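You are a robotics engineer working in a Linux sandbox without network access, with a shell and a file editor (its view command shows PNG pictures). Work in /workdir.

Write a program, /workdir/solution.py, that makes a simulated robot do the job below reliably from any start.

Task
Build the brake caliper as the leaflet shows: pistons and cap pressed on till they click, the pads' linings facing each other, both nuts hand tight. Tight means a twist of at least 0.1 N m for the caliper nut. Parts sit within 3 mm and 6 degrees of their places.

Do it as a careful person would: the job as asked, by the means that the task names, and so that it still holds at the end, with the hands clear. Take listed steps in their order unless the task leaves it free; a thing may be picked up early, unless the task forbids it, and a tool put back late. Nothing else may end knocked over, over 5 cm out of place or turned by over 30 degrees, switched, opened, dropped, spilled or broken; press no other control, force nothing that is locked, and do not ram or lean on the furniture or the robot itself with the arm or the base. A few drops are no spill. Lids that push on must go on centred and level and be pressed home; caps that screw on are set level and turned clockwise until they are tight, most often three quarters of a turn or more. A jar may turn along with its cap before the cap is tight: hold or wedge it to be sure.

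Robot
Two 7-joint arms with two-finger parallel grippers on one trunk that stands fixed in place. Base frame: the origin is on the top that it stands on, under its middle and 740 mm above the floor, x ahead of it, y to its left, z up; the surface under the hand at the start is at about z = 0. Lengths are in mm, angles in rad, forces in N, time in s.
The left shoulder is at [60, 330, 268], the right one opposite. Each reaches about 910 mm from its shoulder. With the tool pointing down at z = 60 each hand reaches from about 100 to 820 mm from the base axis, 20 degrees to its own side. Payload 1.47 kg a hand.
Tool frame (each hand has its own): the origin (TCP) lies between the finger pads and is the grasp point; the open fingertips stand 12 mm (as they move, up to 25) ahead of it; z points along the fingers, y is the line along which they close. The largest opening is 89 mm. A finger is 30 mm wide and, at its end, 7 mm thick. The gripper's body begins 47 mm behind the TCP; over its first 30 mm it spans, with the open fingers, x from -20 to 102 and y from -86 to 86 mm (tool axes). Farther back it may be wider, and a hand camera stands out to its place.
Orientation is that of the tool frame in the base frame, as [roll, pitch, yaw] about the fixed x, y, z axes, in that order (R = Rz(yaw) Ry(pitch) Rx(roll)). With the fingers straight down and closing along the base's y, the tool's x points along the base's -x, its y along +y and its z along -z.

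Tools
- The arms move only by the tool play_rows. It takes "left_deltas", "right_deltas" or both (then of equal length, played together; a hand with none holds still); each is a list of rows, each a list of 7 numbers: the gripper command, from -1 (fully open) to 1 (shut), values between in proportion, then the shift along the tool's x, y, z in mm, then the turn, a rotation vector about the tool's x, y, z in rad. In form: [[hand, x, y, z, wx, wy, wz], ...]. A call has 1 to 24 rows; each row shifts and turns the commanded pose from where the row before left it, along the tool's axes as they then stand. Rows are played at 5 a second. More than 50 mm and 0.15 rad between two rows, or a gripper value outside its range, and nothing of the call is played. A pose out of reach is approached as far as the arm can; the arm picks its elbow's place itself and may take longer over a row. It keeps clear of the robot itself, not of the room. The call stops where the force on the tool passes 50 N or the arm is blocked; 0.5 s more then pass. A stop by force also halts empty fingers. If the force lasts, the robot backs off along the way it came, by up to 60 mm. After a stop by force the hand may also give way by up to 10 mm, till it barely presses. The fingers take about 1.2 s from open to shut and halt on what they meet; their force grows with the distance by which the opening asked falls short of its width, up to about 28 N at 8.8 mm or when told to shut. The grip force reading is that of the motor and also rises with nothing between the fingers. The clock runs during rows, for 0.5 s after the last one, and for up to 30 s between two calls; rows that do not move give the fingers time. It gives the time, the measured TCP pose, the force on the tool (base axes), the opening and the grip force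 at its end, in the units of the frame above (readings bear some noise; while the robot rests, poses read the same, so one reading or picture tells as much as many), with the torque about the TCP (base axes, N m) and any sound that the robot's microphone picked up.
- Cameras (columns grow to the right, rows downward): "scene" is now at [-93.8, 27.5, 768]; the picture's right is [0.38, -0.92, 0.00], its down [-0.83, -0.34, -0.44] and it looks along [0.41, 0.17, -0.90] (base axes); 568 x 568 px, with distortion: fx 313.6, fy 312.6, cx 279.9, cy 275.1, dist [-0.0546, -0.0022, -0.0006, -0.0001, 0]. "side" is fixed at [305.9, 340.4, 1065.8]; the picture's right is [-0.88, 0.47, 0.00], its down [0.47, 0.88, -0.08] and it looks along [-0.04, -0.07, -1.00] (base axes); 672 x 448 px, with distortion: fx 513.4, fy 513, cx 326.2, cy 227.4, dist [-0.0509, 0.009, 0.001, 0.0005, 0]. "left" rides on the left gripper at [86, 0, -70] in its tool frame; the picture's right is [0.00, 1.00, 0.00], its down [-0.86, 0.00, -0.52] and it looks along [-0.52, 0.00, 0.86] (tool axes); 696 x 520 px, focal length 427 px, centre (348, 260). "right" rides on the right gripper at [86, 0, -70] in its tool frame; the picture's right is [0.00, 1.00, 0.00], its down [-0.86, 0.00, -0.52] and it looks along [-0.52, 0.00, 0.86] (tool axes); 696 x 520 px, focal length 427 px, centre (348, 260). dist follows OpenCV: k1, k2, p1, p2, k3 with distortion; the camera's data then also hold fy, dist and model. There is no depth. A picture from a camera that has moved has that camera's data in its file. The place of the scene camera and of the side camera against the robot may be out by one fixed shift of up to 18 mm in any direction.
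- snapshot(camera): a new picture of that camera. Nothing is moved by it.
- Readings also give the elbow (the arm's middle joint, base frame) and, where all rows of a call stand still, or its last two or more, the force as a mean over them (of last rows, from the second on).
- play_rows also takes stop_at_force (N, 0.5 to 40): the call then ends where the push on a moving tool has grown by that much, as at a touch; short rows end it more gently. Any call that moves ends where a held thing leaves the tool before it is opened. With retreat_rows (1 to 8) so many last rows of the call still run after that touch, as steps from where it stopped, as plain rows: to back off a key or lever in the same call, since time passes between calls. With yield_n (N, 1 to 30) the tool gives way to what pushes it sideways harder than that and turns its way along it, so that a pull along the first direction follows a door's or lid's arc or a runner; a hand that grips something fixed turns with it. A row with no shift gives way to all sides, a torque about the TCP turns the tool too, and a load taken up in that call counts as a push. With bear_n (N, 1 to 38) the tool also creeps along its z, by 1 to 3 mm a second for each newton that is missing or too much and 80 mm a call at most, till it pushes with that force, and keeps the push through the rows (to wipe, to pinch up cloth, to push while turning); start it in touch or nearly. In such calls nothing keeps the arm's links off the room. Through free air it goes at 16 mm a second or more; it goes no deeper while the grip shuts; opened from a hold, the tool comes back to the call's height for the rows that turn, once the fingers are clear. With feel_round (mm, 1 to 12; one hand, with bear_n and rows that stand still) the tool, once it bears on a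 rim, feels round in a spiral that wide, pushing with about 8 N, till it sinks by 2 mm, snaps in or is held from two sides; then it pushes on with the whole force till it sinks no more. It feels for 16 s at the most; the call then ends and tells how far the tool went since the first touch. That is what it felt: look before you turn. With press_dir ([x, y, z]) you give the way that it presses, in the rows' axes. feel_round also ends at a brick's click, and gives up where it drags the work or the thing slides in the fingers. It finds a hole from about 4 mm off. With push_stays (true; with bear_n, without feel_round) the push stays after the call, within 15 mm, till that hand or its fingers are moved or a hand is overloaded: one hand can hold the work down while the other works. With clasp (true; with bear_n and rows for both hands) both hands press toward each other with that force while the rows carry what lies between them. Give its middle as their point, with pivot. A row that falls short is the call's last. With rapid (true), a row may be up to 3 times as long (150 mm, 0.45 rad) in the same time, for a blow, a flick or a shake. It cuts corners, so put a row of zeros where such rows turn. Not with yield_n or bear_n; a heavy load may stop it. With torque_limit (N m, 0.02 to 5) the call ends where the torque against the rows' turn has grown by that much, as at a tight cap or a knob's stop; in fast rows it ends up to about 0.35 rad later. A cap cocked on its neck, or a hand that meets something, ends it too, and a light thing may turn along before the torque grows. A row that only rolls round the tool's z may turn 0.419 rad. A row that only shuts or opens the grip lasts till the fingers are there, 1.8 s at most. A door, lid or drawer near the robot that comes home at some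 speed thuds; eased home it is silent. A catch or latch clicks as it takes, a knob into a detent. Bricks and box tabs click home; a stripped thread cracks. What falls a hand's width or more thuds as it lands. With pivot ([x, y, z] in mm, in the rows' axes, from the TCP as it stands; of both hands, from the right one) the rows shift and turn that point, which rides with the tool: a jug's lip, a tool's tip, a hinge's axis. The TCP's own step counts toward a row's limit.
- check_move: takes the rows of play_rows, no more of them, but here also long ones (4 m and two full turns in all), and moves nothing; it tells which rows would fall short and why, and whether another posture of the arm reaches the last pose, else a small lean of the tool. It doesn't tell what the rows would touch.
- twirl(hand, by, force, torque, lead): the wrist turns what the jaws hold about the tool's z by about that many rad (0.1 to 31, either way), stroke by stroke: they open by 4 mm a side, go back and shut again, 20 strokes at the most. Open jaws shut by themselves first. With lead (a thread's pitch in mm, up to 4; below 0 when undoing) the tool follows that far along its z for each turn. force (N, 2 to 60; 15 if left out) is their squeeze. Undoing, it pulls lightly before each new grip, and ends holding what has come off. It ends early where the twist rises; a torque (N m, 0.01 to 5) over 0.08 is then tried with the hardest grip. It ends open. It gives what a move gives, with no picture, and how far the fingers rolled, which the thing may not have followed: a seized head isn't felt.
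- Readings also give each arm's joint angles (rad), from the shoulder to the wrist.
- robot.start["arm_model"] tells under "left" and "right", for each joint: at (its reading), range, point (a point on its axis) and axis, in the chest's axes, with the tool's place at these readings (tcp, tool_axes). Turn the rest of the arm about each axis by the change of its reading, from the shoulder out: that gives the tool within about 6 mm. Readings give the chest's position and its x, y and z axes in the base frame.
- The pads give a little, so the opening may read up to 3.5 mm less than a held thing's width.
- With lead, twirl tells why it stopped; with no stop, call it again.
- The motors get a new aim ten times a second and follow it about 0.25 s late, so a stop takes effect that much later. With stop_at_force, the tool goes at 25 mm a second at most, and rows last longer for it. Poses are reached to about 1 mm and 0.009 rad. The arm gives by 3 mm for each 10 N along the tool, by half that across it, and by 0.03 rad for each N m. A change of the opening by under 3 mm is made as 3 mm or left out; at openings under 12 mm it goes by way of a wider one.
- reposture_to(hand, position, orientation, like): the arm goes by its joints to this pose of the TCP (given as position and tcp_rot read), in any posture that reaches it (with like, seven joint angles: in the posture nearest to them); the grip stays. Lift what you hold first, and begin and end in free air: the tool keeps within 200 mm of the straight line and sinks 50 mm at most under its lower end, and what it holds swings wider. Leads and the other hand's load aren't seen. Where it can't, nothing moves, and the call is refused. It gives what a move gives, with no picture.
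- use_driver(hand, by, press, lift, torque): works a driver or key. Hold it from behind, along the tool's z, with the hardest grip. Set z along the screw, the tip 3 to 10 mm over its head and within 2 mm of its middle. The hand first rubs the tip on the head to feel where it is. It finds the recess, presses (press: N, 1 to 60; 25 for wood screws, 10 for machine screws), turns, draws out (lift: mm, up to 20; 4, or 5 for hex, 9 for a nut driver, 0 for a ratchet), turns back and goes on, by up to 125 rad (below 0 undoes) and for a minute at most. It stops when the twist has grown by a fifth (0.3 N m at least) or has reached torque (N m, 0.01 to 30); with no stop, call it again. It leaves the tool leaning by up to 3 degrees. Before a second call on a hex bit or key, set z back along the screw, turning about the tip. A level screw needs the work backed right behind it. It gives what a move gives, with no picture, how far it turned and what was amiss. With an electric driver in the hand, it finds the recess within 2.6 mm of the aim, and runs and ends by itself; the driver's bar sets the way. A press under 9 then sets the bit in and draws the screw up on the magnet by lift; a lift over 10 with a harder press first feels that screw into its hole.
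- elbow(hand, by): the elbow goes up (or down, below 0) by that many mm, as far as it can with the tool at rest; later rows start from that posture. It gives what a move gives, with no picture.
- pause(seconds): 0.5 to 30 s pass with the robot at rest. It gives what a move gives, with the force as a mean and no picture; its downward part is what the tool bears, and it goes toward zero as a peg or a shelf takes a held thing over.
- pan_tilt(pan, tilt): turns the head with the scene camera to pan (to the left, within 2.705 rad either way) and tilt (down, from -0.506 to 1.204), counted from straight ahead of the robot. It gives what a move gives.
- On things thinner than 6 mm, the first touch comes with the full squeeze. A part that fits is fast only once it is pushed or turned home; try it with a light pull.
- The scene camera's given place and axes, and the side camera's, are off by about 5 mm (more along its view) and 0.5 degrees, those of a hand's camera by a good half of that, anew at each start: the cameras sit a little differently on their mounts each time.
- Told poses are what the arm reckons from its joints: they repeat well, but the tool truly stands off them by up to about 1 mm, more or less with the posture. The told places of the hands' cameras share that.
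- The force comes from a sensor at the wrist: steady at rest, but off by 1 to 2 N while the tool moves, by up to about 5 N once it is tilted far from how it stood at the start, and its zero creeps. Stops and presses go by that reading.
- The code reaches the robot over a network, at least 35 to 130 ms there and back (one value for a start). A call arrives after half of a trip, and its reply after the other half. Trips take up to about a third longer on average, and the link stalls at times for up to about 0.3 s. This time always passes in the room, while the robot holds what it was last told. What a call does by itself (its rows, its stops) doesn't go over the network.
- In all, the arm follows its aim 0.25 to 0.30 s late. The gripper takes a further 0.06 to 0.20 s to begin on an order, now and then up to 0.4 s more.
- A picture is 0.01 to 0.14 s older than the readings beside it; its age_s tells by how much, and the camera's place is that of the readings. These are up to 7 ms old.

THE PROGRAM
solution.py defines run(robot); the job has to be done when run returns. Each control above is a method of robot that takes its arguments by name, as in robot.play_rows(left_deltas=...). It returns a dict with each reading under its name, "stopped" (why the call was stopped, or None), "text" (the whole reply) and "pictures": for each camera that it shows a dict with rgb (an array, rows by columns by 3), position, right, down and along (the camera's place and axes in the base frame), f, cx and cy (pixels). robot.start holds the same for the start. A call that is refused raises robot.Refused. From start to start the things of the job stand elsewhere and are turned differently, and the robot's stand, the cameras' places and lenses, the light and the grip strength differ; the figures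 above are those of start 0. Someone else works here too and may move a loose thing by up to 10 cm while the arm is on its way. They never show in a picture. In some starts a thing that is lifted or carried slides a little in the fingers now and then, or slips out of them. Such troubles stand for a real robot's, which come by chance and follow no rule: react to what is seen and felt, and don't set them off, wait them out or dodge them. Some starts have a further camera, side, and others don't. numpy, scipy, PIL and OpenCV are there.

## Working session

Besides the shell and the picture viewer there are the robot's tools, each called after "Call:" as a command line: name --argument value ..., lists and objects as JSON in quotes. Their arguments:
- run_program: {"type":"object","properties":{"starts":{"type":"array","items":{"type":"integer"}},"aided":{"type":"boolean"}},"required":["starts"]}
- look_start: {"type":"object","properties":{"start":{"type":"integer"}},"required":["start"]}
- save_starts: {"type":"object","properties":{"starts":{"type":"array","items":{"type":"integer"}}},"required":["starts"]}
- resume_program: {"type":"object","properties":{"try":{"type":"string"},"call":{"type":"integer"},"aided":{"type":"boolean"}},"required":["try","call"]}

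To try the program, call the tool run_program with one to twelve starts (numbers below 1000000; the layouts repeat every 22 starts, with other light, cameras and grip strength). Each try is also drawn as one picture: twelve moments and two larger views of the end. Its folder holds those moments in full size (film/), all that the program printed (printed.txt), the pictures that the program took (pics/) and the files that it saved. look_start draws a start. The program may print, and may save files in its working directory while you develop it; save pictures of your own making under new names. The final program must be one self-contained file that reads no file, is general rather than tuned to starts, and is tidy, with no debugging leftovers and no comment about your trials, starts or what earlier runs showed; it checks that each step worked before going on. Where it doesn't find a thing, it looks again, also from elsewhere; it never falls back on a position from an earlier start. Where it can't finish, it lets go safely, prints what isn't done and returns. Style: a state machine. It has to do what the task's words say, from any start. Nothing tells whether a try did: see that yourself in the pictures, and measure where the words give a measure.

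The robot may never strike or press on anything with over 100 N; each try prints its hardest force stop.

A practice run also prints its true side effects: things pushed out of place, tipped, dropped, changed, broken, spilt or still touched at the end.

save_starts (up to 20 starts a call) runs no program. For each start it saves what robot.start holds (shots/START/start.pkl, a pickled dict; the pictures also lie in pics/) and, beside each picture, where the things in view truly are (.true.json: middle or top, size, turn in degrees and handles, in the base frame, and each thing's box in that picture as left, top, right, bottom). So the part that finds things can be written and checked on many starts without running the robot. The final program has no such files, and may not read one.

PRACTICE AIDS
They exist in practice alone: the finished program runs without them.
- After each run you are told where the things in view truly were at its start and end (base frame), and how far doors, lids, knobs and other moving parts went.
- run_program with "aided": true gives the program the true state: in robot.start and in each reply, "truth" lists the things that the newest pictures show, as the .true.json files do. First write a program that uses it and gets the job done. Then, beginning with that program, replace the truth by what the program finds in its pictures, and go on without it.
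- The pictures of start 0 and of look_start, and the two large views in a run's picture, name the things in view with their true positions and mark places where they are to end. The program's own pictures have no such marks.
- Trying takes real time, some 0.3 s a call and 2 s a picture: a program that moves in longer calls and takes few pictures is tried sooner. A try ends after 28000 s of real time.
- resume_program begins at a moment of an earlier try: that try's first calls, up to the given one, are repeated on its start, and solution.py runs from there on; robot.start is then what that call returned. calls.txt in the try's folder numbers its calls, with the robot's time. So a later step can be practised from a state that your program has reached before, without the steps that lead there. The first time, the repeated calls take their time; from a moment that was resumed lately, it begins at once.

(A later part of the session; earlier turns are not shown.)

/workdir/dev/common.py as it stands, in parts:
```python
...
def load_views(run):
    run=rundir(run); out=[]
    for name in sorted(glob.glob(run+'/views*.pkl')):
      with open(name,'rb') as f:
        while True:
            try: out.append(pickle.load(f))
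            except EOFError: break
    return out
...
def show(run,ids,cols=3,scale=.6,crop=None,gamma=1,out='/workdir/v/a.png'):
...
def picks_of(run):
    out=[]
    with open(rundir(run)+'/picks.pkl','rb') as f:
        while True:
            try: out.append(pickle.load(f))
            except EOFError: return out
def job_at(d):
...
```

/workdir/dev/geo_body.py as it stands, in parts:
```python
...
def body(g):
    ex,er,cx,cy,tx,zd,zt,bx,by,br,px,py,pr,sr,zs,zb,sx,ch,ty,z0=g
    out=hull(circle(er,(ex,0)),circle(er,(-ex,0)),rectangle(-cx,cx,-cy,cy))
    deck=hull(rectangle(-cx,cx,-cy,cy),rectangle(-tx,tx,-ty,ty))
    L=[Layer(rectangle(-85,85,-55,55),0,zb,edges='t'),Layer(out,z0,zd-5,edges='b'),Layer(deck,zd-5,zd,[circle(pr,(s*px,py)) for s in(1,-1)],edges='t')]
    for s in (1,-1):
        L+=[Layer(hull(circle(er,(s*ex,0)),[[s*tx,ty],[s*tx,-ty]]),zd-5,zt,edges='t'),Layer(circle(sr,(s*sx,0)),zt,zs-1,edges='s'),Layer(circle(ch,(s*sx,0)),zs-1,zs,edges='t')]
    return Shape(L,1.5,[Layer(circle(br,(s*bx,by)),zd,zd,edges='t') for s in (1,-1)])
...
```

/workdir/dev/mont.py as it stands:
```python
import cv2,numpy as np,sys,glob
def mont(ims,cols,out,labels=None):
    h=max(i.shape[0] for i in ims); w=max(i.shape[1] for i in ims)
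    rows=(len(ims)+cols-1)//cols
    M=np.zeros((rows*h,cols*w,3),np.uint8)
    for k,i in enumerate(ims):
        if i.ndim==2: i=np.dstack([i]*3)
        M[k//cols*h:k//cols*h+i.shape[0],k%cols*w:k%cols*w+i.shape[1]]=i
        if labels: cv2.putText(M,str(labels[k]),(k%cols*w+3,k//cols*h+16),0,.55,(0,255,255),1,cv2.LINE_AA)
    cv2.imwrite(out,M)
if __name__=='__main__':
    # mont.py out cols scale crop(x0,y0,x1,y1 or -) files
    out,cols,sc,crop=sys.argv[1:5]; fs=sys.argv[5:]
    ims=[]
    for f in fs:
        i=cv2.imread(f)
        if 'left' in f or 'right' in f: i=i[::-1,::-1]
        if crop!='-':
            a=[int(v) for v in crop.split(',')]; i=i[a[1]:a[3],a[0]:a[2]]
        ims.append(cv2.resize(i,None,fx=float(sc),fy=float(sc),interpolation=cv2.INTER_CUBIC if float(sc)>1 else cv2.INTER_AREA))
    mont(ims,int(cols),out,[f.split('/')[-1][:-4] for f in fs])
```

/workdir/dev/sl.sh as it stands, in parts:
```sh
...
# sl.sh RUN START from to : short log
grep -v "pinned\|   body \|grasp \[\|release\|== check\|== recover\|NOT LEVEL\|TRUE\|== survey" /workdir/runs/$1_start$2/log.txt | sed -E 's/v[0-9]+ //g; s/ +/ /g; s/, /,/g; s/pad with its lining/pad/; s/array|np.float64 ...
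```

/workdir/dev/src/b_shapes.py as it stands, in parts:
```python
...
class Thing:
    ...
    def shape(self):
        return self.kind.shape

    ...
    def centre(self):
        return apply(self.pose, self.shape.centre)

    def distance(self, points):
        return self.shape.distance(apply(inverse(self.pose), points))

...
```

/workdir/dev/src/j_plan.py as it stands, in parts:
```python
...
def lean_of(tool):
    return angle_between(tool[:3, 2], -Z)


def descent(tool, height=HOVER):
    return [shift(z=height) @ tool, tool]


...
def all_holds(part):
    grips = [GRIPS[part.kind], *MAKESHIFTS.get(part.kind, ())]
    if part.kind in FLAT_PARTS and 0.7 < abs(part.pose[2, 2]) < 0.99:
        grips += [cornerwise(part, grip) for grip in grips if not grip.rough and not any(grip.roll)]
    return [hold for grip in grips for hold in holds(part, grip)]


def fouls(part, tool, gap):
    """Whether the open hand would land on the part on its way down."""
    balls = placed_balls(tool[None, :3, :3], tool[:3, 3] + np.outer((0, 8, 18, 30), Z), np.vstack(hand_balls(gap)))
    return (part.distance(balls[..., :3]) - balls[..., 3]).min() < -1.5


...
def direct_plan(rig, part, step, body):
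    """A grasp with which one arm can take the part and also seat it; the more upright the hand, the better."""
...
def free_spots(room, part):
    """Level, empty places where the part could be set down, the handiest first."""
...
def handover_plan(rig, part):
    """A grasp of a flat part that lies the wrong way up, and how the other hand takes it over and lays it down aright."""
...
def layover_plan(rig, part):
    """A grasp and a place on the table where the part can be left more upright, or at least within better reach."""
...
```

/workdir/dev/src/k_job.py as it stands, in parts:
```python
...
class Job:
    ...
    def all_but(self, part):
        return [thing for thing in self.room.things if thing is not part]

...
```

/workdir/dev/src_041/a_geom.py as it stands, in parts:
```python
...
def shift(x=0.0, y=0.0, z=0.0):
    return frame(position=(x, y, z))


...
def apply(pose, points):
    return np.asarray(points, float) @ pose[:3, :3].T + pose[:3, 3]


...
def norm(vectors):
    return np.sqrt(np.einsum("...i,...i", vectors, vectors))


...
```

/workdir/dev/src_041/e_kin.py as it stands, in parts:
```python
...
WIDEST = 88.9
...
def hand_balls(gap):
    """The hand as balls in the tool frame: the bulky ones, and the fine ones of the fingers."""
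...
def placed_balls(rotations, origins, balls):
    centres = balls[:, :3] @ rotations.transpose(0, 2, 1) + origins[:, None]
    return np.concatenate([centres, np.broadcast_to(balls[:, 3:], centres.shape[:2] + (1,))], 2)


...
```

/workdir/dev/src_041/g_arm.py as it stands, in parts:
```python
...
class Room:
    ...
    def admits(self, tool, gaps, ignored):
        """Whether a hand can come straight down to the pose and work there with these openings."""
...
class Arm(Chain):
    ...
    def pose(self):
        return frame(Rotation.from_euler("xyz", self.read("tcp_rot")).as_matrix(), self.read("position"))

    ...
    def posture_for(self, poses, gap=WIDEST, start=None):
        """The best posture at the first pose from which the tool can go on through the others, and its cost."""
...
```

```bash
cd /workdir/dev; cat src/c_vision.py; cat src/e_kin.py
```

```text
# --------------------------------------------------------------------------- pictures

class View:
    """A picture with its camera; `blind` marks the pixels that are left out."""

    def __init__(self, picture, pose):
        self.picture, self.rgb, self.pose = picture, picture["rgb"], pose
        self.focal = np.array([picture["f"], picture.get("fy", picture["f"])])
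        self.middle = np.array([picture["cx"], picture["cy"]]) - 0.5
        self.warp = picture.get("dist", (0, 0))[:2]
        self.size = np.array(self.rgb.shape[1::-1])
        self.blind = np.zeros(self.rgb.shape[:2], np.uint8)
        self.smooth = cv2.GaussianBlur(self.rgb.astype(np.float32), (0, 0), 0.7)
        self._directions = None

    @property
    def eye(self):
        return self.pose[:3, 3]

    def project(self, points):
        local = (points - self.eye) @ self.pose[:3, :3]
        flat = local[..., :2] / np.maximum(local[..., 2:], 1.0)
        square = np.minimum((flat ** 2).sum(-1, keepdims=True), 3.0)
        return flat * (1 + self.warp[0] * square + self.warp[1] * square ** 2) * self.focal + self.middle

    def on_plane(self, pixels, z):
        seen = flat = (np.asarray(pixels, float) - self.middle) / self.focal
        for _ in range(5):
            square = (flat ** 2).sum(-1, keepdims=True)
            flat = seen / (1 + self.warp[0] * square + self.warp[1] * square ** 2)
        rays = flat @ self.pose[:3, :2].T + self.pose[:3, 2]
        return self.eye + rays * (z - self.eye[2]) / np.minimum(rays[..., 2:], -0.05)

    def shows(self, pixels, border=3):
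        inside = ((pixels > border) & (pixels < self.size - 1 - border)).all(-1)
        index = np.clip(pixels, 0, self.size - 1).astype(int)
        return inside & (self.blind[index[..., 1], index[..., 0]] == 0)

    def blank(self, points):
        """Leaves out the part of the picture that the points span."""
        pixels = np.clip(self.project(points), -3000, 3000).round().astype(np.int32)
        cv2.fillConvexPoly(self.blind, cv2.convexHull(pixels), 1)

    def scale_at(self, point):
        """Pixels to the millimetre."""
        return self.focal[0] / max((point - self.eye) @ self.pose[:3, 2], 1.0)

    def from_above(self, low, high, scale):
        """The table between two corners as this camera would see it if it were turned to look straight down."""
        x, y = np.meshgrid(np.arange(low[0], high[0], 1 / scale), np.arange(high[1], low[1], -1 / scale))
        pixels = self.project(np.dstack([x, y, 0 * x]))
        blur = max(0.35 * self.scale_at([x.mean(), y.mean(), 0]) / scale, 0.1)
        picture = {"rgb": sample(cv2.GaussianBlur(self.rgb, (0, 0), blur), pixels), "f": scale * self.eye[2],
                   "cx": (self.eye[0] - low[0]) * scale + 0.5, "cy": (high[1] - self.eye[1]) * scale + 0.5}
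        view = View(picture, shift(*self.eye) @ turn(PI * X))
        view.blind[~self.shows(pixels)] = 1
        return view

    @property
    def directions(self):
        """For each pixel the doubled angle of its edge's normal as a complex number, 0 where it is flat."""
        if self._directions is None:
            tone = np.log(self.smooth + 25)
            gx, gy = (cv2.Sobel(tone, cv2.CV_32F, dx, 1 - dx, scale=1 / 8) for dx in (1, 0))
            power = (gx * gx + gy * gy).sum(2)
            floor = max(8 * np.median(power), 3e-4)
            self._directions = ((gx * gx - gy * gy).sum(2) + 2j * (gx * gy).sum(2)) / (power + floor)
            self._directions[self.blind > 0] = 0
        return self._directions


def sample(image, pixels):
    grid = np.asarray(pixels, np.float32).reshape(len(pixels), -1, 2)
    values = cv2.remap(image, grid, None, cv2.INTER_LINEAR, borderMode=cv2.BORDER_REPLICATE)
    return values.reshape(*np.shape(pixels)[:-1], -1)


def drawn_edges(view, shape, pose, others=(), outline_only=False):
    """The edge samples of a shape that a view should show: indices, pixels and normals in the picture."""
    index = shape.visible(apply(inverse(pose), view.eye), outline_only)
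    for other in others:
        index = index[~other.hides(apply(pose, shape.points[index]), view.eye)]
    pixels = view.project(apply(pose, shape.points[index]))
    along = view.project(apply(pose, shape.points[index] + shape.tangents[index])) - pixels
    kept = norm(along) > 0.12 * view.scale_at(apply(pose, shape.centre))
    return index[kept], pixels[kept], unit(along[kept]) @ [[0, 1], [-1, 0]]


def measured_edges(view, shape, pose, reach, others=(), outline_only=False):
    """Follows each drawn edge sample up to `reach` pixels to the edge in the picture.

    Gives the samples' points, the pixels found, the normals and how clear each edge is (0 to 1).
    """
    index, pixels, normals = drawn_edges(view, shape, pose, others, outline_only)
    kept = view.shows(pixels)
    index, pixels, normals = index[kept], pixels[kept], normals[kept]
    if len(index) == 0:
        return np.zeros((0, 3)), pixels, normals, np.zeros(0)
    offsets = np.arange(-np.ceil(reach) - 2, np.ceil(reach) + 2.1, 0.5)
    line = pixels[:, None] + normals[:, None] * offsets[:, None]
    sideways = (normals @ [[0, 1], [-1, 0]])[:, None]
    profile = np.mean([sample(view.smooth, line + sideways * k) for k in (-1, 0, 1)], axis=0)
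    profile /= profile.mean(1, keepdims=True) + 25
    step = norm(profile[:, 4:-2] - profile[:, 2:-4])
    ridge = (profile[:, 3:-3] - np.maximum(profile[:, :-6], profile[:, 6:]))[..., 1:].sum(2)
    strength = np.where(shape.is_line[index, None], ridge, step)
    before, here, after = strength[:, :-2], strength[:, 1:-1], strength[:, 2:]
    offsets = offsets[4:-4]
    clarity = np.maximum(here, 0) / (np.maximum(here, 0) + 0.06) * ((here >= before) & (here > after))
    best = np.arange(len(index)), (clarity * np.exp(-0.7 * (offsets / reach) ** 2)).argmax(1)
    fine = 0.25 * (after[best] - before[best]) / np.maximum(2 * here[best] - before[best] - after[best], 1e-6)
    found = pixels + normals * (offsets[best[1]] + np.clip(fine, -0.25, 0.25))[:, None]
    return shape.points[index], found, normals, clarity[best]


def fit(views, shape, pose, slack, reaches=(6, 4, 2.5, 1.5), others=(), outline_only=False):
    """Moves a pose till the shape's edges lie on those in the views.

    `slack` tells how far each of the six coordinates may be out.
    """
    start, stiffness = pose, 1 / np.square(slack)
    for reach in reaches:
        edges = [measured_edges(view, shape, pose, reach, others, outline_only) for view in views]
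        for _ in range(4):
            matrix, pull = np.diag(stiffness), -stiffness * difference(pose, start)
            for view, (points, found, normals, clarity) in zip(views, edges):
                world = apply(pose, points)
                pixels = view.project(world)
                miss = ((found - pixels) * normals).sum(1)
                slope = np.stack([((view.project(world + 0.1 * axis) - pixels) * normals).sum(1) * 10
                                  for axis in (X, Y, Z)], 1)
                jacobian = np.c_[slope, np.cross(world - pose[:3, 3], slope)]
                weight = clarity ** 2 / (1 + (miss / (0.4 * reach)) ** 2) ** 2
                matrix += (jacobian.T * weight) @ jacobian
                pull += (jacobian.T * weight) @ miss
            pose = nudged(pose, np.linalg.solve(matrix, pull))
    return pose


def balanced(normals):
    """Weights under which no single direction of edges outvotes the others."""
    sectors = (np.angle((normals @ [1, 1j]) ** 2) % (2 * PI) * 3 / PI).astype(int)
    weights = 1 / (np.bincount(sectors)[sectors] + 0.08 * len(normals))
    return weights / weights.sum()


def likeness(view, shape, pose, others=(), outline_only=False):
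    """How well the picture's edges run along the shape's (1 at best), and what share of them is in view."""
    index, pixels, normals = drawn_edges(view, shape, pose, others, outline_only)
    kept = view.shows(pixels)
    if kept.sum() < 8:
        return 0.0, 0.0
    pixels, normals = pixels[kept], normals[kept]
    near = np.round(pixels[:, None] + normals[:, None] * np.array([[-0.8], [0], [0.8]])).astype(int)
    expected = (normals @ [1, -1j]) ** 2
    agreement = (view.directions[near[..., 1], near[..., 0]] * expected[:, None]).real.max(1)
    return float(agreement @ balanced(normals)), kept.mean()


def slide(view, shape, pose, radius, others=(), outline_only=False):
    """Slides the shape's drawn edges up to `radius` pixels over the picture: the best score and its shift."""
    _, pixels, normals = drawn_edges(view, shape, pose, others, outline_only)
    if len(pixels) < 8:
        return 0.0, np.zeros(2)
    radius = int(radius)
    pixels = np.round(np.clip(pixels, -view.size, 2 * view.size)).astype(int)
    low, high = pixels.min(0), pixels.max(0) + 1
    pattern = np.zeros((high - low)[::-1], np.complex64)
    np.add.at(pattern, (pixels[:, 1] - low[1], pixels[:, 0] - low[0]), (normals @ [1, 1j]) ** 2 * balanced(normals))
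    planes = [a.view(np.float32).reshape(*a.shape, 2) for a in (view.directions, pattern)]
    cut = np.float32([[1, 0, radius - low[0]], [0, 1, radius - low[1]]])
    window = cv2.warpAffine(planes[0], cut, tuple(high - low + 2 * radius), flags=cv2.INTER_NEAREST)
    _, score, _, where = cv2.minMaxLoc(cv2.matchTemplate(window, planes[1], cv2.TM_CCORR))
    return score, np.array(where, float) - radius


def search(view, shape, poses, radius, others=()):
    """Slides each pose up to `radius` mm level with the table: (score, pose) pairs, the best first."""
    results = []
    for pose in poses:
        centre = apply(pose, shape.points.mean(0))
        score, offset = slide(view, shape, pose, radius * view.scale_at(centre), others)
        results.append((score, shift(*(view.on_plane(view.project(centre) + offset, centre[2]) - centre)) @ pose))
    return sorted(results, key=lambda result: -result[0])


# --------------------------------------------------------------------------- the arms' kinematics

WIDEST = 88.9
GIVE = 0.15  # mm that the tool gives sideways for each newton
UPPER_ARM, FOREARM, WRIST = np.array([52.5, 0, 293]), np.array([-77.5, 0, 342.5]), np.array([-76, 0, 247])
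DOWN = turn(PI * Y)


def beads(*balls, step=1.0):
    """Fills a chain of balls (x, y, z, radius) with more of them, `step` radii apart."""
    balls = np.array(balls, float)
    chain = [balls[:1]]
    for a, b in zip(balls, balls[1:]):
        chain.append(np.linspace(a, b, int(np.ceil(norm(b[:3] - a[:3]) / (step * min(a[3], b[3])))) + 1)[1:])
    return np.vstack(chain)


LINK_BALLS = [
    beads((0, 0, -250, 47), (0, 0, -30, 48), (0, -15, 0, 48)),
    beads((0, 62, 0, 48), (0, 72, 90, 38), (0, 0, 175, 48), step=1.4),
    beads((-52.5, 0, -100, 46), (-48, 5, -45, 46), (0, 18, 0, 47), step=1.6),
    beads((0, -75, 0, 42), (-65, -70, 45, 40), (-77.5, 0, 100, 46), (-77.5, 0, 190, 44), step=1.2),
    beads((0, 0, -160, 42), (0, -60, -85, 27), (0, -62, 0, 34), step=1.8),
    beads((0, 0, 0, 36), (-76, 0, 8, 42), (-76, 0, 85, 42)),
]
HEAD_BALLS = np.vstack([beads((0, 0, 10, 46), (0, 0, 70, 46)), beads((45, 0, 105, 32), (-50, 10, 130, 45)),
                        beads((-15, 0, 140, 32), (-140, 0, 700, 32), step=1.5), [(-130, 0, 800, 150)]])


def finger_length(gap):
    """How far the fingertips stand ahead of the TCP: they swing forward as they close."""
    return np.sqrt(55.0 ** 2 - (gap / 2 - 9.0) ** 2) - 29.7


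def hand_balls(gap):
    """The hand as balls in the tool frame: the bulky ones, and the fine ones of the fingers."""
    half, tip = gap / 2, finger_length(gap)
    bulky = [(92, 0, -83, 23), (55, 0, -112, 14), (-42, 0, -103, 26)]
    fine = []
    for side in (1, -1):
        bulky += [(0, 24 * side, -79, 34), (0, 18 * side, -125, 39), (0, side * (44 + 0.75 * half), -45 - 0.55 * half, 14)]
        fine += [(x, side * (half + 3.4), tip - z, 3.4) for x in np.linspace(-12.6, 12.6, 7) for z in (3.4, 9, 16, 25, 36)]
        fine += [(x, side * (half + 10), tip - z, 5) for x in (-3.5, 3.5) for z in (14, 22, 31)]
        fine += [(0, side * (half + 12), tip - 43, 11), (0, side * (half + 26), tip - 59, 11)]
    return np.array(bulky, float), np.array(fine, float)


def finger_balls(gap):
    """A few coarse balls that cover the fingers."""
    return [(0, side * (gap / 2 + out), finger_length(gap) - back, 18) for side in SIDES for out, back in ((3, 11), (12, 38))]


def about(axis, angles):
    """A stack of turns about y (1) or z (2)."""
    i, j = (axis + 1) % 3, (axis + 2) % 3
    turns = np.zeros((len(angles), 3, 3))
    turns[:, axis, axis] = 1
    turns[:, i, i] = turns[:, j, j] = np.cos(angles)
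    turns[:, j, i] = np.sin(angles)
    turns[:, i, j] = -turns[:, j, i]
    return turns


def placed_balls(rotations, origins, balls):
    centres = balls[:, :3] @ rotations.transpose(0, 2, 1) + origins[:, None]
    return np.concatenate([centres, np.broadcast_to(balls[:, 3:], centres.shape[:2] + (1,))], 2)


def gap_between(a, b):
    """The least distance between two sets of balls, for each entry of a stack."""
    square = (a[..., :3] ** 2).sum(-1)[..., :, None] + (b[..., :3] ** 2).sum(-1)[..., None, :] \
        - 2 * a[..., :3] @ np.swapaxes(b[..., :3], -1, -2)
    return (np.sqrt(np.maximum(square, 0)) - a[..., :, None, 3] - b[..., None, :, 3]).min((-1, -2))


def gap_to_bases(balls):
    """The least distance to the zone round the arms' bases that the robot keeps the fingers out of."""
    x, y, z, radii = np.moveaxis(balls, -1, 0)
    return (np.maximum(np.hypot(x - 78, np.abs(y) - 330) - 69.5, np.abs(z - 63) - 31.5) - radii).min(-1)


class Chain:
    """One arm's joints and links. Postures are stacks of seven joint readings."""

    def __init__(self, model, chest):
        self.mirror = np.sign(model["axis"][0][2])
        self.signs = np.array([self.mirror, 1] * 3 + [self.mirror])
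        self.shoulder = np.add(model["point"][0], chest)
        self.low, self.high = np.array(model["range"]).T
        self.link_balls = [balls * [1, self.mirror, 1, 1] for balls in LINK_BALLS]

    def links(self, postures):
        """Axes and origin of each link; the last is the tool."""
        angles = np.atleast_2d(postures) * self.signs + [0, 0, 0, 0, 0, 0, PI]
        axes = list(itertools.accumulate((about(2 - i % 2, angles[:, i]) for i in range(7)), np.matmul))
        shoulder = np.tile(self.shoulder, (len(angles), 1))
        elbow = shoulder + axes[2] @ UPPER_ARM
        wrist = elbow + axes[3] @ FOREARM
        return axes, [shoulder, shoulder, elbow, elbow, wrist, wrist, wrist + axes[5] @ WRIST]

    def tool(self, posture):
        axes, origins = self.links(posture)
        return frame(axes[6][0], origins[6][0])

    def balls(self, postures, *on_tool):
        """The balls of each link, then those of each set that rides on the tool."""
        axes, origins = self.links(postures)
        return [placed_balls(axes[min(i, 6)], origins[min(i, 6)], balls)
                for i, balls in enumerate([*self.link_balls, *on_tool])]

    def headroom(self, postures):
        return np.minimum(postures - self.low, self.high - postures)

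    def postures_for(self, pose):
        """Postures all along the arm's self-motion that put the tool at the pose without winding round behind."""
        q7 = np.linspace(self.low[6], self.high[6], 700)
        hand = pose[:3, :3] @ about(2, -q7 - PI)
        back = np.einsum("nji,nj->ni", hand, self.shoulder - pose[:3, 3] + hand @ WRIST)
        a, b = norm(UPPER_ARM), norm(FOREARM)
        found = []
        with np.errstate(invalid="ignore"):
            q4 = angle_between(UPPER_ARM, FOREARM) + np.arccos((norm(back) ** 2 - a * a - b * b) / (2 * a * b))
            folded = -FOREARM - about(1, -q4) @ UPPER_ARM
            roll = np.arcsin(-back[:, 1] / folded[:, 0])
            for q5 in (roll, PI - roll):
                q6 = np.arctan2(folded[:, 0] * np.cos(q5), folded[:, 2]) - np.arctan2(back[:, 0], back[:, 2])
                upper = hand @ about(1, -q6) @ about(2, -q5) @ about(1, -q4)
                q1, q3 = np.arctan2(upper[:, 1, 2], upper[:, 0, 2]), np.arctan2(upper[:, 2, 1], -upper[:, 2, 0])
                q2 = np.arccos(upper[:, 2, 2])
                found += [np.c_[q1, q2, q3, q4, q5, q6, q7], np.c_[q1 + PI, -q2, q3 + PI, q4, q5, q6, q7]]
            found = ((np.vstack(found) + PI) % (2 * PI) - PI) * self.signs
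            inward = found[:, 0] + found[:, 2]
            found = found[(self.headroom(found) > 0.05).all(1) & (inward > -2) & (inward < PI)]
        return found[np.unique(np.round(found[:, [0, 2, 4]] / 0.35), axis=0, return_index=True)[1]]

    def follow(self, postures, pose):
        """Where each posture gets to if the tool moves on to the pose by the least joint motion, and its miss."""
        postures = np.array(postures, ndmin=2)
        for _ in range(40):
            axes, origins = self.links(postures)
            miss = np.c_[(pose[:3, 3] - origins[6]) / 300, rotvec(pose[:3, :3] @ axes[6].transpose(0, 2, 1))]
            if np.median(norm(miss)) < 1e-4:
                break
            joints = np.stack([axes[i][:, :, 2 - i % 2] * self.signs[i] for i in range(7)], 1)
            levers = origins[6][:, None] - np.stack([origins[i] for i in (0, 0, 0, 2, 4, 4, 6)], 1)
            jacobian = np.concatenate([np.cross(joints, levers) / 300, joints], 2)
            miss *= np.minimum(1, 0.15 / np.maximum(norm(miss), 1e-9))[:, None]
            gram = jacobian.transpose(0, 2, 1) @ jacobian + 1e-3 * np.eye(6)
            postures += (jacobian @ np.linalg.solve(gram, miss[..., None]))[..., 0]
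        return postures, norm(miss) * 300
```

```bash
cd /workdir/dev; cat src/f_camera.py src/g_arm.py
```

```text
# --------------------------------------------------------------------------- the hand cameras

NOMINAL_MOUNT = shift(86, 0, -70) @ turn(-0.5433 * Y) @ turn(PI / 2 * Z)
FINGERTIP_POSE = frame(np.array([Z, X, Y]).T)


def fingertip_shape():
    """The tips of the open fingers, with only those edges that the camera sees against the background."""
    layers = []
    for side in SIDES:
        layers += [Layer(rectangle(-26, 10.97, -14.6, 14.6, 2.94), *sorted((44.4 * side, 46.4 * side)), edges="tb"),
                   Layer(rectangle(-27, 12.27, -16, 16, 4.2), *sorted((46.4 * side, 51.2 * side)))]
    shape = Shape(layers, 1.0)
    mirrored_eye = 2 * shape.points - apply(inverse(FINGERTIP_POSE), NOMINAL_MOUNT[:3, 3])
    near_tip = shape.points[:, 0] > np.where(np.abs(shape.points[:, 2]) > 48, 0, -22)
    shape.keep(near_tip & ~shape.hides(shape.points, mirrored_eye))
    return shape


def camera_mount(picture):
    """Where a hand camera truly sits in the tool frame, told by where it sees the open fingers."""
    view, tips = View(picture, NOMINAL_MOUNT), fingertip_shape()
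    axes = NOMINAL_MOUNT[:3, :3]
    slides = {depth: slide(view, tips, shift(*axes[:, 2] * depth) @ FINGERTIP_POSE, 45, outline_only=True)
              for depth in range(-16, 17)}
    depth = max(slides, key=lambda key: slides[key][0])
    pose = shift(*axes @ [*slides[depth][1] / view.scale_at(5 * Z + axes[:, 2] * depth), depth]) @ FINGERTIP_POSE
    pose = fit([view], tips, pose, [4, 4, 4, 0.01, 0.01, 0.01], outline_only=True)
    return FINGERTIP_POSE @ inverse(pose) @ NOMINAL_MOUNT


def finger_corners(gap):
    """Corners, in the tool frame, of convex pieces that cover the fingers."""
    half, tip = gap / 2, finger_length(gap)
    blade = [(15.2, -0.5, 0.8), (16.6, 1.5, -0.5), (16.6, 7.5, -0.5), (15.2, -0.5, 42), (16.6, 8, 42), (9, 20, 22)]
    links = [(9, 20, 22), (12, -1, 40), (14, 42, 48), (20, -half, 85), (20, 50, 85)]
    return [np.array([(x * edge, side * (half + out), tip - back) for x, out, back in piece for edge in SIDES])
            for piece in (blade, links) for side in SIDES]


def grasp_seen(view, shape, grasp, others):
    """The pose of a held part in the tool frame; it may have slid or swivelled between the jaws.

    Only a wide part also shows by its size how far it is from the camera.
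    """
    def merit(pose):
        return likeness(view, shape, pose, others)[0] - norm(difference(pose, grasp) * [0.05, 0, 0.008, 0, 0.4, 0])

    def fitted(pose, slack=0.15):
        return fit([view], shape, pose, [slack, 0.15, 1.5, 0.01, 0.04, 0.02], others=others)

    starts = [nudged(grasp, np.array([x, 0, z, 0, pitch, 0]))
              for x, z, pitch in itertools.product((0, -3, 3), np.arange(-9, 14, 1.5), (0, -0.12, 0.12))]
    best = max(map(fitted, [grasp, *sorted(starts, key=merit)[-8:]]), key=merit)
    return fitted(best, 1.5) if np.ptp(shape.corners[:, 1]) > 30 else best


# --------------------------------------------------------------------------- moving the arms

SEATED = 2.3
HAND_CEILING = 580.0


class Setback(Exception):
    """A step did not work; it may be tried again."""


class Room:
    """What the arms have to keep clear of: the things on the table, the walls and the shelf overhead."""

    def __init__(self):
        unseen = Shape([Layer(rectangle(130, 700, -700, 700), 0, 150), Layer(rectangle(400, 700, -200, 700), 0, 255)], 100)
        self.things = [Thing(Kind("unseen table", unseen, any_colour, 0, []), np.eye(4))]
        self.back, self.right = 635.0, -480.0

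    def clearance(self, balls, ignored=()):
        centres, radii = balls[..., :3], balls[..., 3]
        x, y, z = np.moveaxis(centres, -1, 0)
        gaps = np.minimum.reduce([z, self.back - x, y - self.right, np.maximum(self.back - 270 - x, 710 - z)]) - radii
        for thing in self.things:
            near = norm(centres - thing.centre) - thing.shape.radius - radii < 50
            if thing not in ignored and near.any():
                gaps[near] = np.minimum(gaps[near], thing.distance(centres[near]) - radii[near])
        return gaps.min(-1)

    def admits(self, tool, gaps, ignored):
        """Whether a hand can come straight down to the pose and work there with these openings."""
        for gap in gaps:
            for balls, margin in zip(hand_balls(gap), (6.0, 0.3)):
                origins = tool[:3, 3] + np.outer((0, 8, 18, 30), Z)
                if self.clearance(placed_balls(tool[None, :3, :3], origins, balls), ignored).min() < margin:
                    return False
        return True

    def all(self, *kinds):
        return [thing for thing in self.things if thing.kind in kinds]

    def floor(self, kind, point):
        """The height at which a thing of the kind is likely to rest at a point: on the table, a board or its rails."""
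        if kind.wobble < 0.01:
            return 0.0
        boards = self.all(PAD_BOARD, PARTS_BOARD, BODY)
        ring = np.c_[circle(15, point[:2]), np.full(48, 15)]
        if kind in FLAT_PARTS and any(board.distance(ring).min() < 0 for board in boards):
            return 2 * BOARD_TOP
        return max((board.shape.layers[0].z1 for board in boards if board.distance([*point[:2], 4]) < 0), default=0.0)


class Rig:
    """The robot with its newest readings."""

    def __init__(self, robot):
        self.robot, self.reading, self.room = robot, robot.start, Room()
        self.chance = np.random.default_rng(0)
        self.arms = [Arm(self, name) for name in ("left", "right")]

    def call(self, control, **arguments):
        self.reading = getattr(self.robot, control)(**arguments)
        return self.reading


class Arm(Chain):
    EFFORT = np.array([1.0, 1.0, 0.8, 0.8, 0.6, 0.6, 0.3])

    def __init__(self, rig, name):
        super().__init__(rig.reading["arm_model"][name], rig.reading["chest position"])
        self.rig, self.room, self.name = rig, rig.room, name
        self.aim, self.command = self.pose, -1.0
        self.load = self.grasp = None
        self.refused = []
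        self.mount = camera_mount(rig.reading["pictures"][name])

    @property
    def other(self):
        return next(arm for arm in self.rig.arms if arm is not self)

    @property
    def parked(self):
        """A posture out of the other arm's way; the right arm swings out as far as the wall allows."""
        if self.name == "left":
            return np.array([-2.2, -0.1, 0, 2.1, 0, 1.14, 0])
        return np.array([np.interp(self.room.right, (-720, -520), (-0.4, 0.05)), -0.6, 0, 2.2, 0, 1.54, 0])

    def read(self, quantity):
        return np.array(self.rig.reading[f"{self.name}_{quantity}"], float)

    @property
    def pose(self):
        return frame(Rotation.from_euler("xyz", self.read("tcp_rot")).as_matrix(), self.read("position"))

    @property
    def posture(self):
        return self.read("joint angles")

    @property
    def gap(self):
        return float(np.clip(self.read("finger_gap"), 0, WIDEST))

    def grasp_balls(self, *gaps):
        """Coarse balls in the tool frame for the fingers at these openings and for what they hold."""
        load = [(*point, 3) for point in apply(self.grasp, self.load.shape.points[::15])] if self.load else []
        return np.array([ball for gap in gaps for ball in finger_balls(gap)] + load)

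    def spare(self, postures, other_posture, gap, hand_margin=15.0, berth=0.0):
        """By how many mm each posture keeps all safety distances; `berth` widens those that matter under way."""
        postures = np.atleast_2d(postures)
        *links, bulky, fine, fingers = self.balls(postures, *hand_balls(gap), self.grasp_balls(gap))
        hand, inner = np.hstack([bulky, fingers]), np.hstack(links[:3])
        foreign = np.hstack(self.other.balls(other_posture, hand_balls(WIDEST)[0], self.other.grasp_balls(0, WIDEST)))
        return np.min([gap_between(links[3], np.hstack(links[:2])) * 3 - 140,
                       gap_between(links[4], inner) - 34,
                       gap_between(np.hstack([links[5], hand]), inner) - 25,
                       gap_between(bulky, np.hstack(links[3:5])) * 2 - 30,
                       gap_to_bases(fine) * 6,
                       gap_between(np.hstack([*links[2:], hand]), foreign) - 28 - 2 * berth,
                       gap_between(np.hstack(links[2:]), HEAD_BALLS) - 30 - berth,
                       gap_between(hand, HEAD_BALLS) - 8 - berth,
                       self.room.clearance(np.hstack(links[1:]), [self.load]) - 22,
                       self.room.clearance(hand, [self.load]) - hand_margin - berth,
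                       HAND_CEILING - hand[..., 2].max(1),
                       self.headroom(postures).min(1) * 200 - 10,
                       *(self.effort(postures, posture) * 60 - 24 for posture in self.refused)], axis=0)

    def effort(self, a, b):
        return norm((a - b) * self.EFFORT)

    def posture_for(self, poses, gap=WIDEST, start=None):
        """The best posture at the first pose from which the tool can go on through the others, and its cost."""
        first = postures = self.postures_for(poses[0])
        spare = np.full(len(first), 25.0)
        for index, pose in enumerate(poses):
            if len(first) == 0:
                break
            postures, miss = self.follow(postures, pose)
            spare = np.minimum(spare, self.spare(postures, self.other.parked, gap, -100 if index else 15))
            kept = (spare > 0) & (miss < 1)
            first, postures, spare = first[kept], postures[kept], spare[kept]
        if len(first) == 0:
            return None, np.inf
        costs = self.effort(first, self.posture if start is None else start) + self.effort(first, postures)
        costs += np.interp(spare, (0, 8, 25), (6, 0.7, 0)) + 2 * (first[:, 5] < 0)
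        return first[costs.argmin()], costs.min()

    def route_to(self, goal):
        """Postures that lead clear of everything to the goal: the shortest of a few ways that random trees find."""
        ends, chance = np.array([self.posture, goal]), self.rig.chance
        cramped = self.spare(ends, self.other.posture, self.gap) - 2

        def advance(a, b):
            line = np.linspace(a, b, int(np.abs(b - a).max() / 0.035) + 2)
            from_ends = 40 * np.abs(line[:, None] - ends).max(2)
            spare = self.spare(line, self.other.posture, self.gap, berth=from_ends.min(1, initial=25))
            clear = spare > (cramped + from_ends).min(1, initial=3)
            return clear.all(), b if clear.all() else line[int(clear.argmin() * 0.8)]

        def grow(tree, target):
            branch = tree[self.effort(np.array([path[-1] for path in tree]), target).argmin()]
            arrived, end = advance(branch[-1], target)
            tree.append([*branch, end])
            return arrived

        def divided(path, longest):
            return [posture for a, b in zip(path, path[1:]) for posture in np.linspace(a, b, int(self.effort(a, b) / longest) + 2)[1:]]

        def shortened(path):
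            kept, path = path[:1], divided(path, 0.3)
            while path:
                farthest = next((i for i in range(len(path) - 1, 0, -1) if advance(kept[-1], path[i])[0]), 0)
                kept, path = [*kept, path[farthest]], path[farthest + 1:]
            return kept

        def nearly_straight(a, b):
            middle = (a + b) / 2
            bulge = self.tool(middle) - (self.tool(a) + self.tool(b)) / 2
            return [b] if norm(bulge[:3, 3]) < 15 else nearly_straight(a, middle) + nearly_straight(middle, b)

        found, trees = [ends] * bool(advance(*ends)[0]), None
        for attempt in range(0 if found else 6000):
            if not trees:
                trees, begun = [[[end]] for end in ends], attempt
            one, other = trees[::1 if attempt % 2 else -1]
            spread = min(0.04 * (attempt - begun), 1.2) * chance.uniform(0.2, 1)
            target = ends[0] + (ends[1] - ends[0]) * chance.random() + chance.normal(0, spread, 7)
            grow(one, np.clip(target, self.low, self.high))
            if grow(other, one[-1][-1]):
                found.append(np.array(shortened(shortened(trees[1][-1] + trees[0][-1][-2::-1])[::-1])))
                trees = None
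            if len(found) >= (5 if attempt < 500 else 1):
                break
        if not found:
            self.refused.append(goal)
            raise Setback(f"no clear way for the {self.name} arm")
        path = divided(min(found, key=lambda path: self.effort(path[1:], path[:-1]).sum()), 0.9)
        return [posture for a, b in zip([ends[0], *path], path) for posture in nearly_straight(a, b)]

    def level_route_to(self, goal):
        """Postures that carry a load straight to the goal, as low as is clear, if there are such."""
        start, end, shares = self.pose, self.tool(goal), np.linspace(0, 1, 25)
        for arch in (0, 20, 40, 60):
            route = np.linspace(self.posture, goal, len(shares))
            for posture, share in zip(route, shares):
                tool, between = self.tool(posture), start + share * (end - start)
                axes = aligning(tool[:3, 2], between[:3, 2]) @ tool
                posture[:] = self.follow(posture, frame(axes[:3, :3], between[:3, 3] + arch * np.sin(PI * share) * Z))[0]
            smooth = np.abs(np.diff(route, axis=0)).max() < 0.2 and np.abs(np.diff(route, 2, axis=0)).max() < 0.012
            if smooth and self.spare(route[1:-1], self.other.posture, self.gap).min() > 0:
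                return list(route[6::6])
        return None

    def call(self, control, **arguments):
        reply = self.rig.call(control, **arguments)
        if self.load and ("left the tool" in (reply["stopped"] or "") or self.gap < 3):
            part, self.load = self.load, None
            part.pose = self.pose @ self.grasp
            raise Setback(f"the {part.kind.name} slipped out of the fingers")
        return reply

    def swing(self, posture):
        """Goes straight to a nearby posture; a step that the robot refuses is made in halves."""
        pose = self.tool(posture)
        try:
            reply = self.call("reposture_to", hand=self.name, position=pose[:3, 3].tolist(), orientation=roll_pitch_yaw(pose),
                              like=posture.tolist())
        except self.rig.robot.Refused:
            if self.effort(self.posture, posture) < 0.2:
                self.refused.append(posture)
                raise
            halfway = (self.posture + posture) / 2
            self.swing(halfway)
            if self.effort(self.posture, halfway) > 0.5 * self.effort(halfway, posture):
                raise
            return self.swing(posture)
        self.aim = pose
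        if reply["stopped"]:
            raise Setback(reply["stopped"])

    def travel(self, goal, other_routes=3):
        try:
            for posture in (self.load and self.level_route_to(goal)) or self.route_to(goal):
                self.swing(posture)
        except self.rig.robot.Refused:
            if not other_routes or any(self.effort(goal, posture) < 0.2 for posture in self.refused):
                raise
            self.travel(goal, other_routes - 1)

    def park(self):
        if self.effort(self.posture, self.parked) > 0.2:
            self.travel(self.parked)

    def reach(self, poses):
        """Brings the tool to the first pose, in a posture from which it can go on through the others."""
        posture, _ = self.posture_for(poses, self.gap)
        if posture is None:
            raise Setback(f"out of the {self.name} arm's reach")
        self.other.park()
        self.travel(posture)

    def rows_to(self, pose, step):
        change = difference(inverse(self.aim) @ pose, np.eye(4))
        count = int(max(norm(change[:3]) / step, norm(change[3:]) / 0.12)) + 1
        return [[self.command, *turn(-change[3:] * i / count)[:3, :3] @ change[:3] / count, *change[3:] / count]
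                for i in range(count)]

    def play(self, rows, **options):
        for first in range(0, len(rows), 24):
            part = np.array(rows[first:first + 24], float).tolist()
            reply = self.call("play_rows", **{f"{self.name}_deltas": part}, **options)
            if reply["stopped"]:
                break
        return reply

    def move(self, pose, step, **options):
        """Moves the tool straight to the pose and tells whether it was stopped on the way."""
        reply = self.play(self.rows_to(pose, step), **options)
        stopped, off = reply["stopped"], norm(difference(self.pose, pose) * [1, 1, 1, 100, 100, 100])
        self.aim = self.pose if stopped or off > 2 else pose
        if off > 4 and "out of reach" in reply["text"]:
            self.refused.append(self.posture)
            raise Setback(f"the {self.name} arm falls short")
        return bool(stopped)

    def glide(self, pose, step=10.0):
        """Moves the tool straight to the pose through what should be free air."""
        if self.move(pose, step):
            raise Setback(self.rig.reading["stopped"])

    def rise(self, height):
        self.glide(shift(z=height) @ self.aim)

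    def feel_round(self):
        self.play(self.still(10), bear_n=8, feel_round=5, press_dir=(-self.pose[2, :3]).tolist())
        self.aim = self.pose

    def tap_round(self):
        """Tries the places round about with light taps, till the held part goes a little way in, and looks how it sits."""
        rim = self.pose
        for offset in np.vstack([(0, 0), circle(1.2, corners=6), circle(2.3, corners=10)]):
            self.glide(shift(z=rim[2, 3] + 2 - self.aim[2, 3]) @ self.aim)
            self.glide(shift(*offset, 2) @ rim)
            self.move(shift(*offset, -3) @ rim, 1.2, stop_at_force=4)
            if self.pose[2, 3] < rim[2, 3] - 2:
                break
        self.look()

    def lower_load(self, height, beyond, seek=None):
        """Lowers the held part to a height, or so far beyond till it touches; on a rim `seek` finds the way in.

        Gives the distance that is left.
        """
        def left():
            return (self.pose @ self.grasp)[2, 3] - height

        before = np.inf
        while 1.0 < left() < before - 1.5:
            before = left()
            self.move(shift(z=-before - beyond) @ self.aim, 1.2, stop_at_force=4)
            if left() < SEATED:
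                break
            if seek:
                seek()
        return left()

    def unload(self):
        """Lowers a held part onto whatever lies below it, so that it can be let go."""
        self.aim = self.pose
        try:
            if self.load:
                self.lower_load(0, 0)
        finally:
            self.load = None

    def withdraw(self):
        """Lifts the hand clear of the things on the table, and opens it if it is empty."""
        self.aim = self.pose
        if not self.load and self.command > -1:
            self.open_to(self.gap + 6)
        if self.pose[2, 3] < 160:
            self.play(self.rows_to(shift(z=min(170 - self.pose[2, 3], 50)) @ self.aim, 8))
            self.aim = self.pose

    def still(self, count=1):
        return [[self.command, 0, 0, 0, 0, 0, 0]] * count

    def open_to(self, gap):
        self.command = float(np.clip(1 - 2 * gap / WIDEST, -1, 1))
        return self.play(self.still())

    def look(self):
        self.call("pause", seconds=0.5)
        picture = self.rig.robot.snapshot(camera=self.name)["pictures"][self.name]
        view = View(picture, self.pose @ self.mount)
        for finger in finger_corners(self.gap):
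            view.blank(apply(self.pose, finger))
        if self.load:
            bodies = [replace(body, pose=inverse(self.pose) @ body.pose) for body in self.room.all(BODY)]
            self.grasp = grasp_seen(View(picture, self.mount), self.load.shape, self.grasp, bodies)
            view.blank(apply(self.pose @ self.grasp, self.load.shape.corners))
        return view

    def look_from(self, posture):
        self.other.park()
        self.travel(posture)
        if not self.load and self.command > -1:
            self.open_to(WIDEST)
        return self.look()
```

```bash
cd /workdir/dev; cat > t.py <<'E'
from common import *
import time
for s in (433,434):
    job=job_at(picks_of((42,s))[-1]); part=job.part; rig=job.rig
    print(s,part.kind.name,part.centre,part.pose[:3,:3].round(2).tolist())
    print([(t.kind.name[-6:],t.centre.round().tolist(),round(t.score,2)) for t in job.room.things if norm(t.centre-part.centre)<250])
    n=0;ok=0;rea=0
    for pen,hold,grip in all_holds(part):
        n+=1
        for sh,play in itertools.product((0,.3,.7),(16,8)):
            tool,op=shift(z=sh*grip.inset)@hold,min(grip.width+play,WIDEST)
            if rig.room.admits(tool,(grip.width,op),[part]) and not fouls(part,tool,op):
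                ok+=1
                r=[a.posture_for(descent(tool),op+1)[1] for a in rig.arms]
                rea+=min(r)<np.inf
                if ok<12: print('  ',round(pen),grip.point,round(grip.width),sh,play,round(np.degrees(lean_of(tool))),np.round(r,1))
                break
    print(n,ok,rea)
    t=time.time(); p=direct_plan(rig,part,job.step,job.body) or handover_plan(rig,part) or layover_plan(rig,part); print(p is not None,time.time()-t)
E
python3 t.py
```

```text
433 pin [187.69 354.29  12.03] [[-0.0, 0.02, 1.0], [-0.0, 1.0, -0.02], [-1.0, -0.0, -0.0]]
[('r body', [255.0, 225.0, 60.0], 0.58), ('piston', [236.0, 231.0, 49.0], 0.92), ('piston', [273.0, 231.0, 49.0], 0.81), (' board', [225.0, 423.0, 11.0], 0.84), ('ing up', [273.0, 477.0, 22.0], 0.86), ('g down', [271.0, 367.0, 22.0], 0.93), ('pin', [229.0, 204.0, 60.0], 0.76), ('pin', [198.0, 359.0, 12.0], 0.5), ('pin', [188.0, 354.0, 12.0], 0.63)]
168 0 0
False 4.082620620727539
434 pad with its lining down [336.45 175.99  16.8 ] [[0.92, 0.32, -0.22], [0.28, -0.94, -0.2], [-0.27, 0.12, -0.96]]
[('eaflet', [465.0, 349.0, 131.0], 0.0), ('r body', [231.0, 203.0, 60.0], 0.58), ('piston', [239.0, 186.0, 49.0], 0.92), ('piston', [215.0, 213.0, 49.0], 0.85), ('pin', [264.0, 198.0, 60.0], 0.8), ('pin', [229.0, 236.0, 60.0], 0.65), ('ing up', [233.0, 205.0, 64.0], 0.83), (' board', [223.0, -14.0, 9.0], 0.82), ('g down', [337.0, 174.0, 4.0], 0.4), ('r half', [223.0, 47.0, 30.0], 0.9), ('nut', [329.0, 6.0, 10.0], 0.66), ('g down', [336.0, 176.0, 17.0], 0.83)]
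208 0 0
False 5.216507196426392
```

```bash
cd /workdir/dev; cat > t.py <<'E'
from common import *
import time
for s in (433,434):
    job=job_at(picks_of((42,s))[-1]); part=job.part; rig=job.rig
    job.room.things=job.known
    n=0;ok=0;rea=0
    for pen,hold,grip in all_holds(part):
        n+=1
        for sh,play in itertools.product((0,.3,.7),(16,8)):
            tool,op=shift(z=sh*grip.inset)@hold,min(grip.width+play,WIDEST)
            if rig.room.admits(tool,(grip.width,op),[part]) and not fouls(part,tool,op):
                ok+=1
                r=[a.posture_for(descent(tool),op+1)[1] for a in rig.arms]
                rea+=min(r)<np.inf
                if ok<12: print('  ',round(pen),grip.point,round(grip.width),sh,play,round(np.degrees(lean_of(tool))),np.round(r,1),grip.rough)
                break
    print(n,ok,rea,len(free_spots(rig.room,part)),[x.tolist() for x in free_spots(rig.room,part)])
    t=time.time(); p=direct_plan(rig,part,job.step,job.body) or handover_plan(rig,part) or layover_plan(rig,part); print(p is not None,time.time()-t)
    print([(t.kind.name[-6:],t.centre.round().tolist(),round(t.score,2)) for t in job.room.things if t.kind.name in ('cloth','leaflet','pad board','parts board')])
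E
python3 t.py; ls /workdir/runs/042_start434/ /workdir/runs/042_start434/film | head -40
```

```text
   0 (0, 0, 38) 7 0.7 16 0 [ 7. inf] False
   15 (0, 0, 38) 7 0.7 16 0 [ 5. inf] False
   0 (0, 0, 38) 7 0.7 16 45 [inf inf] False
   0 (0, 0, 38) 7 0.7 16 0 [inf inf] False
   15 (0, 0, 38) 7 0.7 16 0 [inf inf] False
   0 (0, 0, 38) 7 0.7 16 45 [0.6 inf] False
   0 (0, 0, 38) 7 0.7 16 45 [inf inf] False
   0 (0, 0, 38) 7 0.3 16 0 [ 7. inf] False
   15 (0, 0, 38) 7 0.3 16 0 [ 5. inf] False
   0 (0, 0, 38) 7 0.7 16 10 [inf inf] False
   15 (0, 0, 38) 7 0.3 16 10 [inf inf] False
168 23 7 12 [[280, 220, 13], [220, 220, 13], [360.0, 320.0, 0.0], [260.0, -120.0, 0.0], [360.0, 380.0, 0.0], [300.0, -160.0, 0.0], [220.0, -160.0, 0.0], [260.0, -200.0, 0.0], [360.0, 440.0, 0.0], [180.0, -200.0, 0.0], [320.0, -220.0, 0.0], [220.0, -240.0, 0.0]]
True 0.13959503173828125
[('eaflet', [510.0, 286.0, 131.0], 0.0), ('cloth', [492.0, -73.0, 55.0], 0.0), (' board', [225.0, 423.0, 11.0], 0.84), (' board', [216.0, 32.0, 9.0], 0.7)]
208 0 0 12 [[280.0, -180.0, 0.0], [220.0, -180.0, 0.0], [280.0, -240.0, 0.0], [180.0, -220.0, 0.0], [340.0, -260.0, 0.0], [220.0, -260.0, 0.0], [280.0, -300.0, 0.0], [380.0, -300.0, 0.0], [180.0, -300.0, 0.0], [320.0, -340.0, 0.0], [240.0, -340.0, 0.0], [380.0, -360.0, 0.0]]
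False 5.151922941207886
[('eaflet', [465.0, 349.0, 131.0], 0.0), ('cloth', [509.0, -75.0, 55.0], 0.0), (' board', [225.0, 436.0, 11.0], 0.92), (' board', [223.0, -14.0, 9.0], 0.82)]
/workdir/runs/042_start434/:
calls.txt
film
film.png
log.txt
picks.pkl
pics
printed.txt
solution.py
trace.txt
views00.pkl
views01.pkl
views02.pkl

/workdir/runs/042_start434/film:
00_0s.png
01_49s.png
02_117s.png
03_208s.png
04_344s.png
05_564s.png
06_785s.png
07_1037s.png
08_1288s.png
09_1550s.png
10_1708s.png
11_1987s.png
```

```bash
cd /workdir/dev; cat > t.py <<'E'
from common import *
import time, collections
job=job_at(picks_of((42,434))[-1]); part=job.part; rig=job.rig
job.room.things=job.known
print(apply(part.pose,part.shape.corners)[:,2].min(), job.body.distance(apply(part.pose,part.shape.points)).min())
rows=[]
for pen,hold,grip in all_holds(part):
    best=None
    for sh,play in itertools.product((0,.3,.7),(16,8)):
        tool,op=shift(z=sh*grip.inset)@hold,min(grip.width+play,WIDEST)
        res={}
        for gap in (grip.width,op):
            for balls,m,nm in zip(hand_balls(gap),(6,.3),'BF'):
                b=placed_balls(tool[None,:3,:3],tool[:3,3]+np.outer((0,8,18,30),Z),balls).reshape(-1,4)
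                res[nm+'table']=min(res.get(nm+'table',99),(b[:,2]-b[:,3]).min()-m)
                for t in job.all_but(part):
                    k=nm+t.kind.name[-5:]; res[k]=min(res.get(k,99),(t.distance(b[:,:3])-b[:,3]).min()-m)
        res['foul']=-9 if fouls(part,tool,op) else 9
        w=min(res.values())
        if best is None or w>best[0]: best=(round(w,1),round(pen),round(grip.width),grip.rough,sh,play,round(np.degrees(lean_of(tool))),{k:round(v,1) for k,v in res.items() if v<0})
    rows.append(best)
rows.sort(key=lambda r:-r[0])
for r in rows[:14]: print(str(r).replace('np.float64',''))
V=load_views((42,434)); show((42,434),[len(V)-2,len(V)-1],2,.7)
E
python3 t.py
```

```text
-0.37405396249669565 1.1772763469283636
((-0.2), 15, 37, False, 0.7, 8, 17, {'B body': (-0.2)})
((-0.2), 20, 37, True, 0.7, 8, 4, {'B body': (-0.2)})
((-0.3), 0, 37, False, 0.7, 16, 8, {'F body': (-0.3)})
((-0.3), 0, 37, False, 0.7, 8, 17, {'B body': (-0.3)})
((-2.1), 0, 37, False, 0.7, 8, 8, {'B body': (-2.1)})
((-2.2), 20, 37, True, 0.7, 8, 4, {'B body': (-2.2)})
((-2.6), 15, 37, False, 0.7, 16, 17, {'Baflet': (-2.6), 'B body': (-0.7)})
((-3.6), 0, 37, False, 0.7, 16, 8, {'B body': (-3.6)})
((-3.7), 0, 37, False, 0.7, 16, 26, {'Baflet': (-3.7)})
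((-4.8), 15, 37, False, 0.7, 8, 8, {'Baflet': (-4.8)})
((-5.5), 0, 37, False, 0.7, 8, 17, {'B body': (-5.5)})
((-6.3), 20, 37, True, 0.7, 8, 26, {'Baflet': (-6.3)})
((-6.7), 20, 37, True, 0.7, 8, 4, {'Baflet': (-2.1), 'B body': (-6.7)})
((-6.9), 35, 74, True, 0.7, 8, 13, {'Baflet': (-6.9), 'B body': (-6.5), 'Faflet': (-3.3), 'F body': (-5.3)})
```

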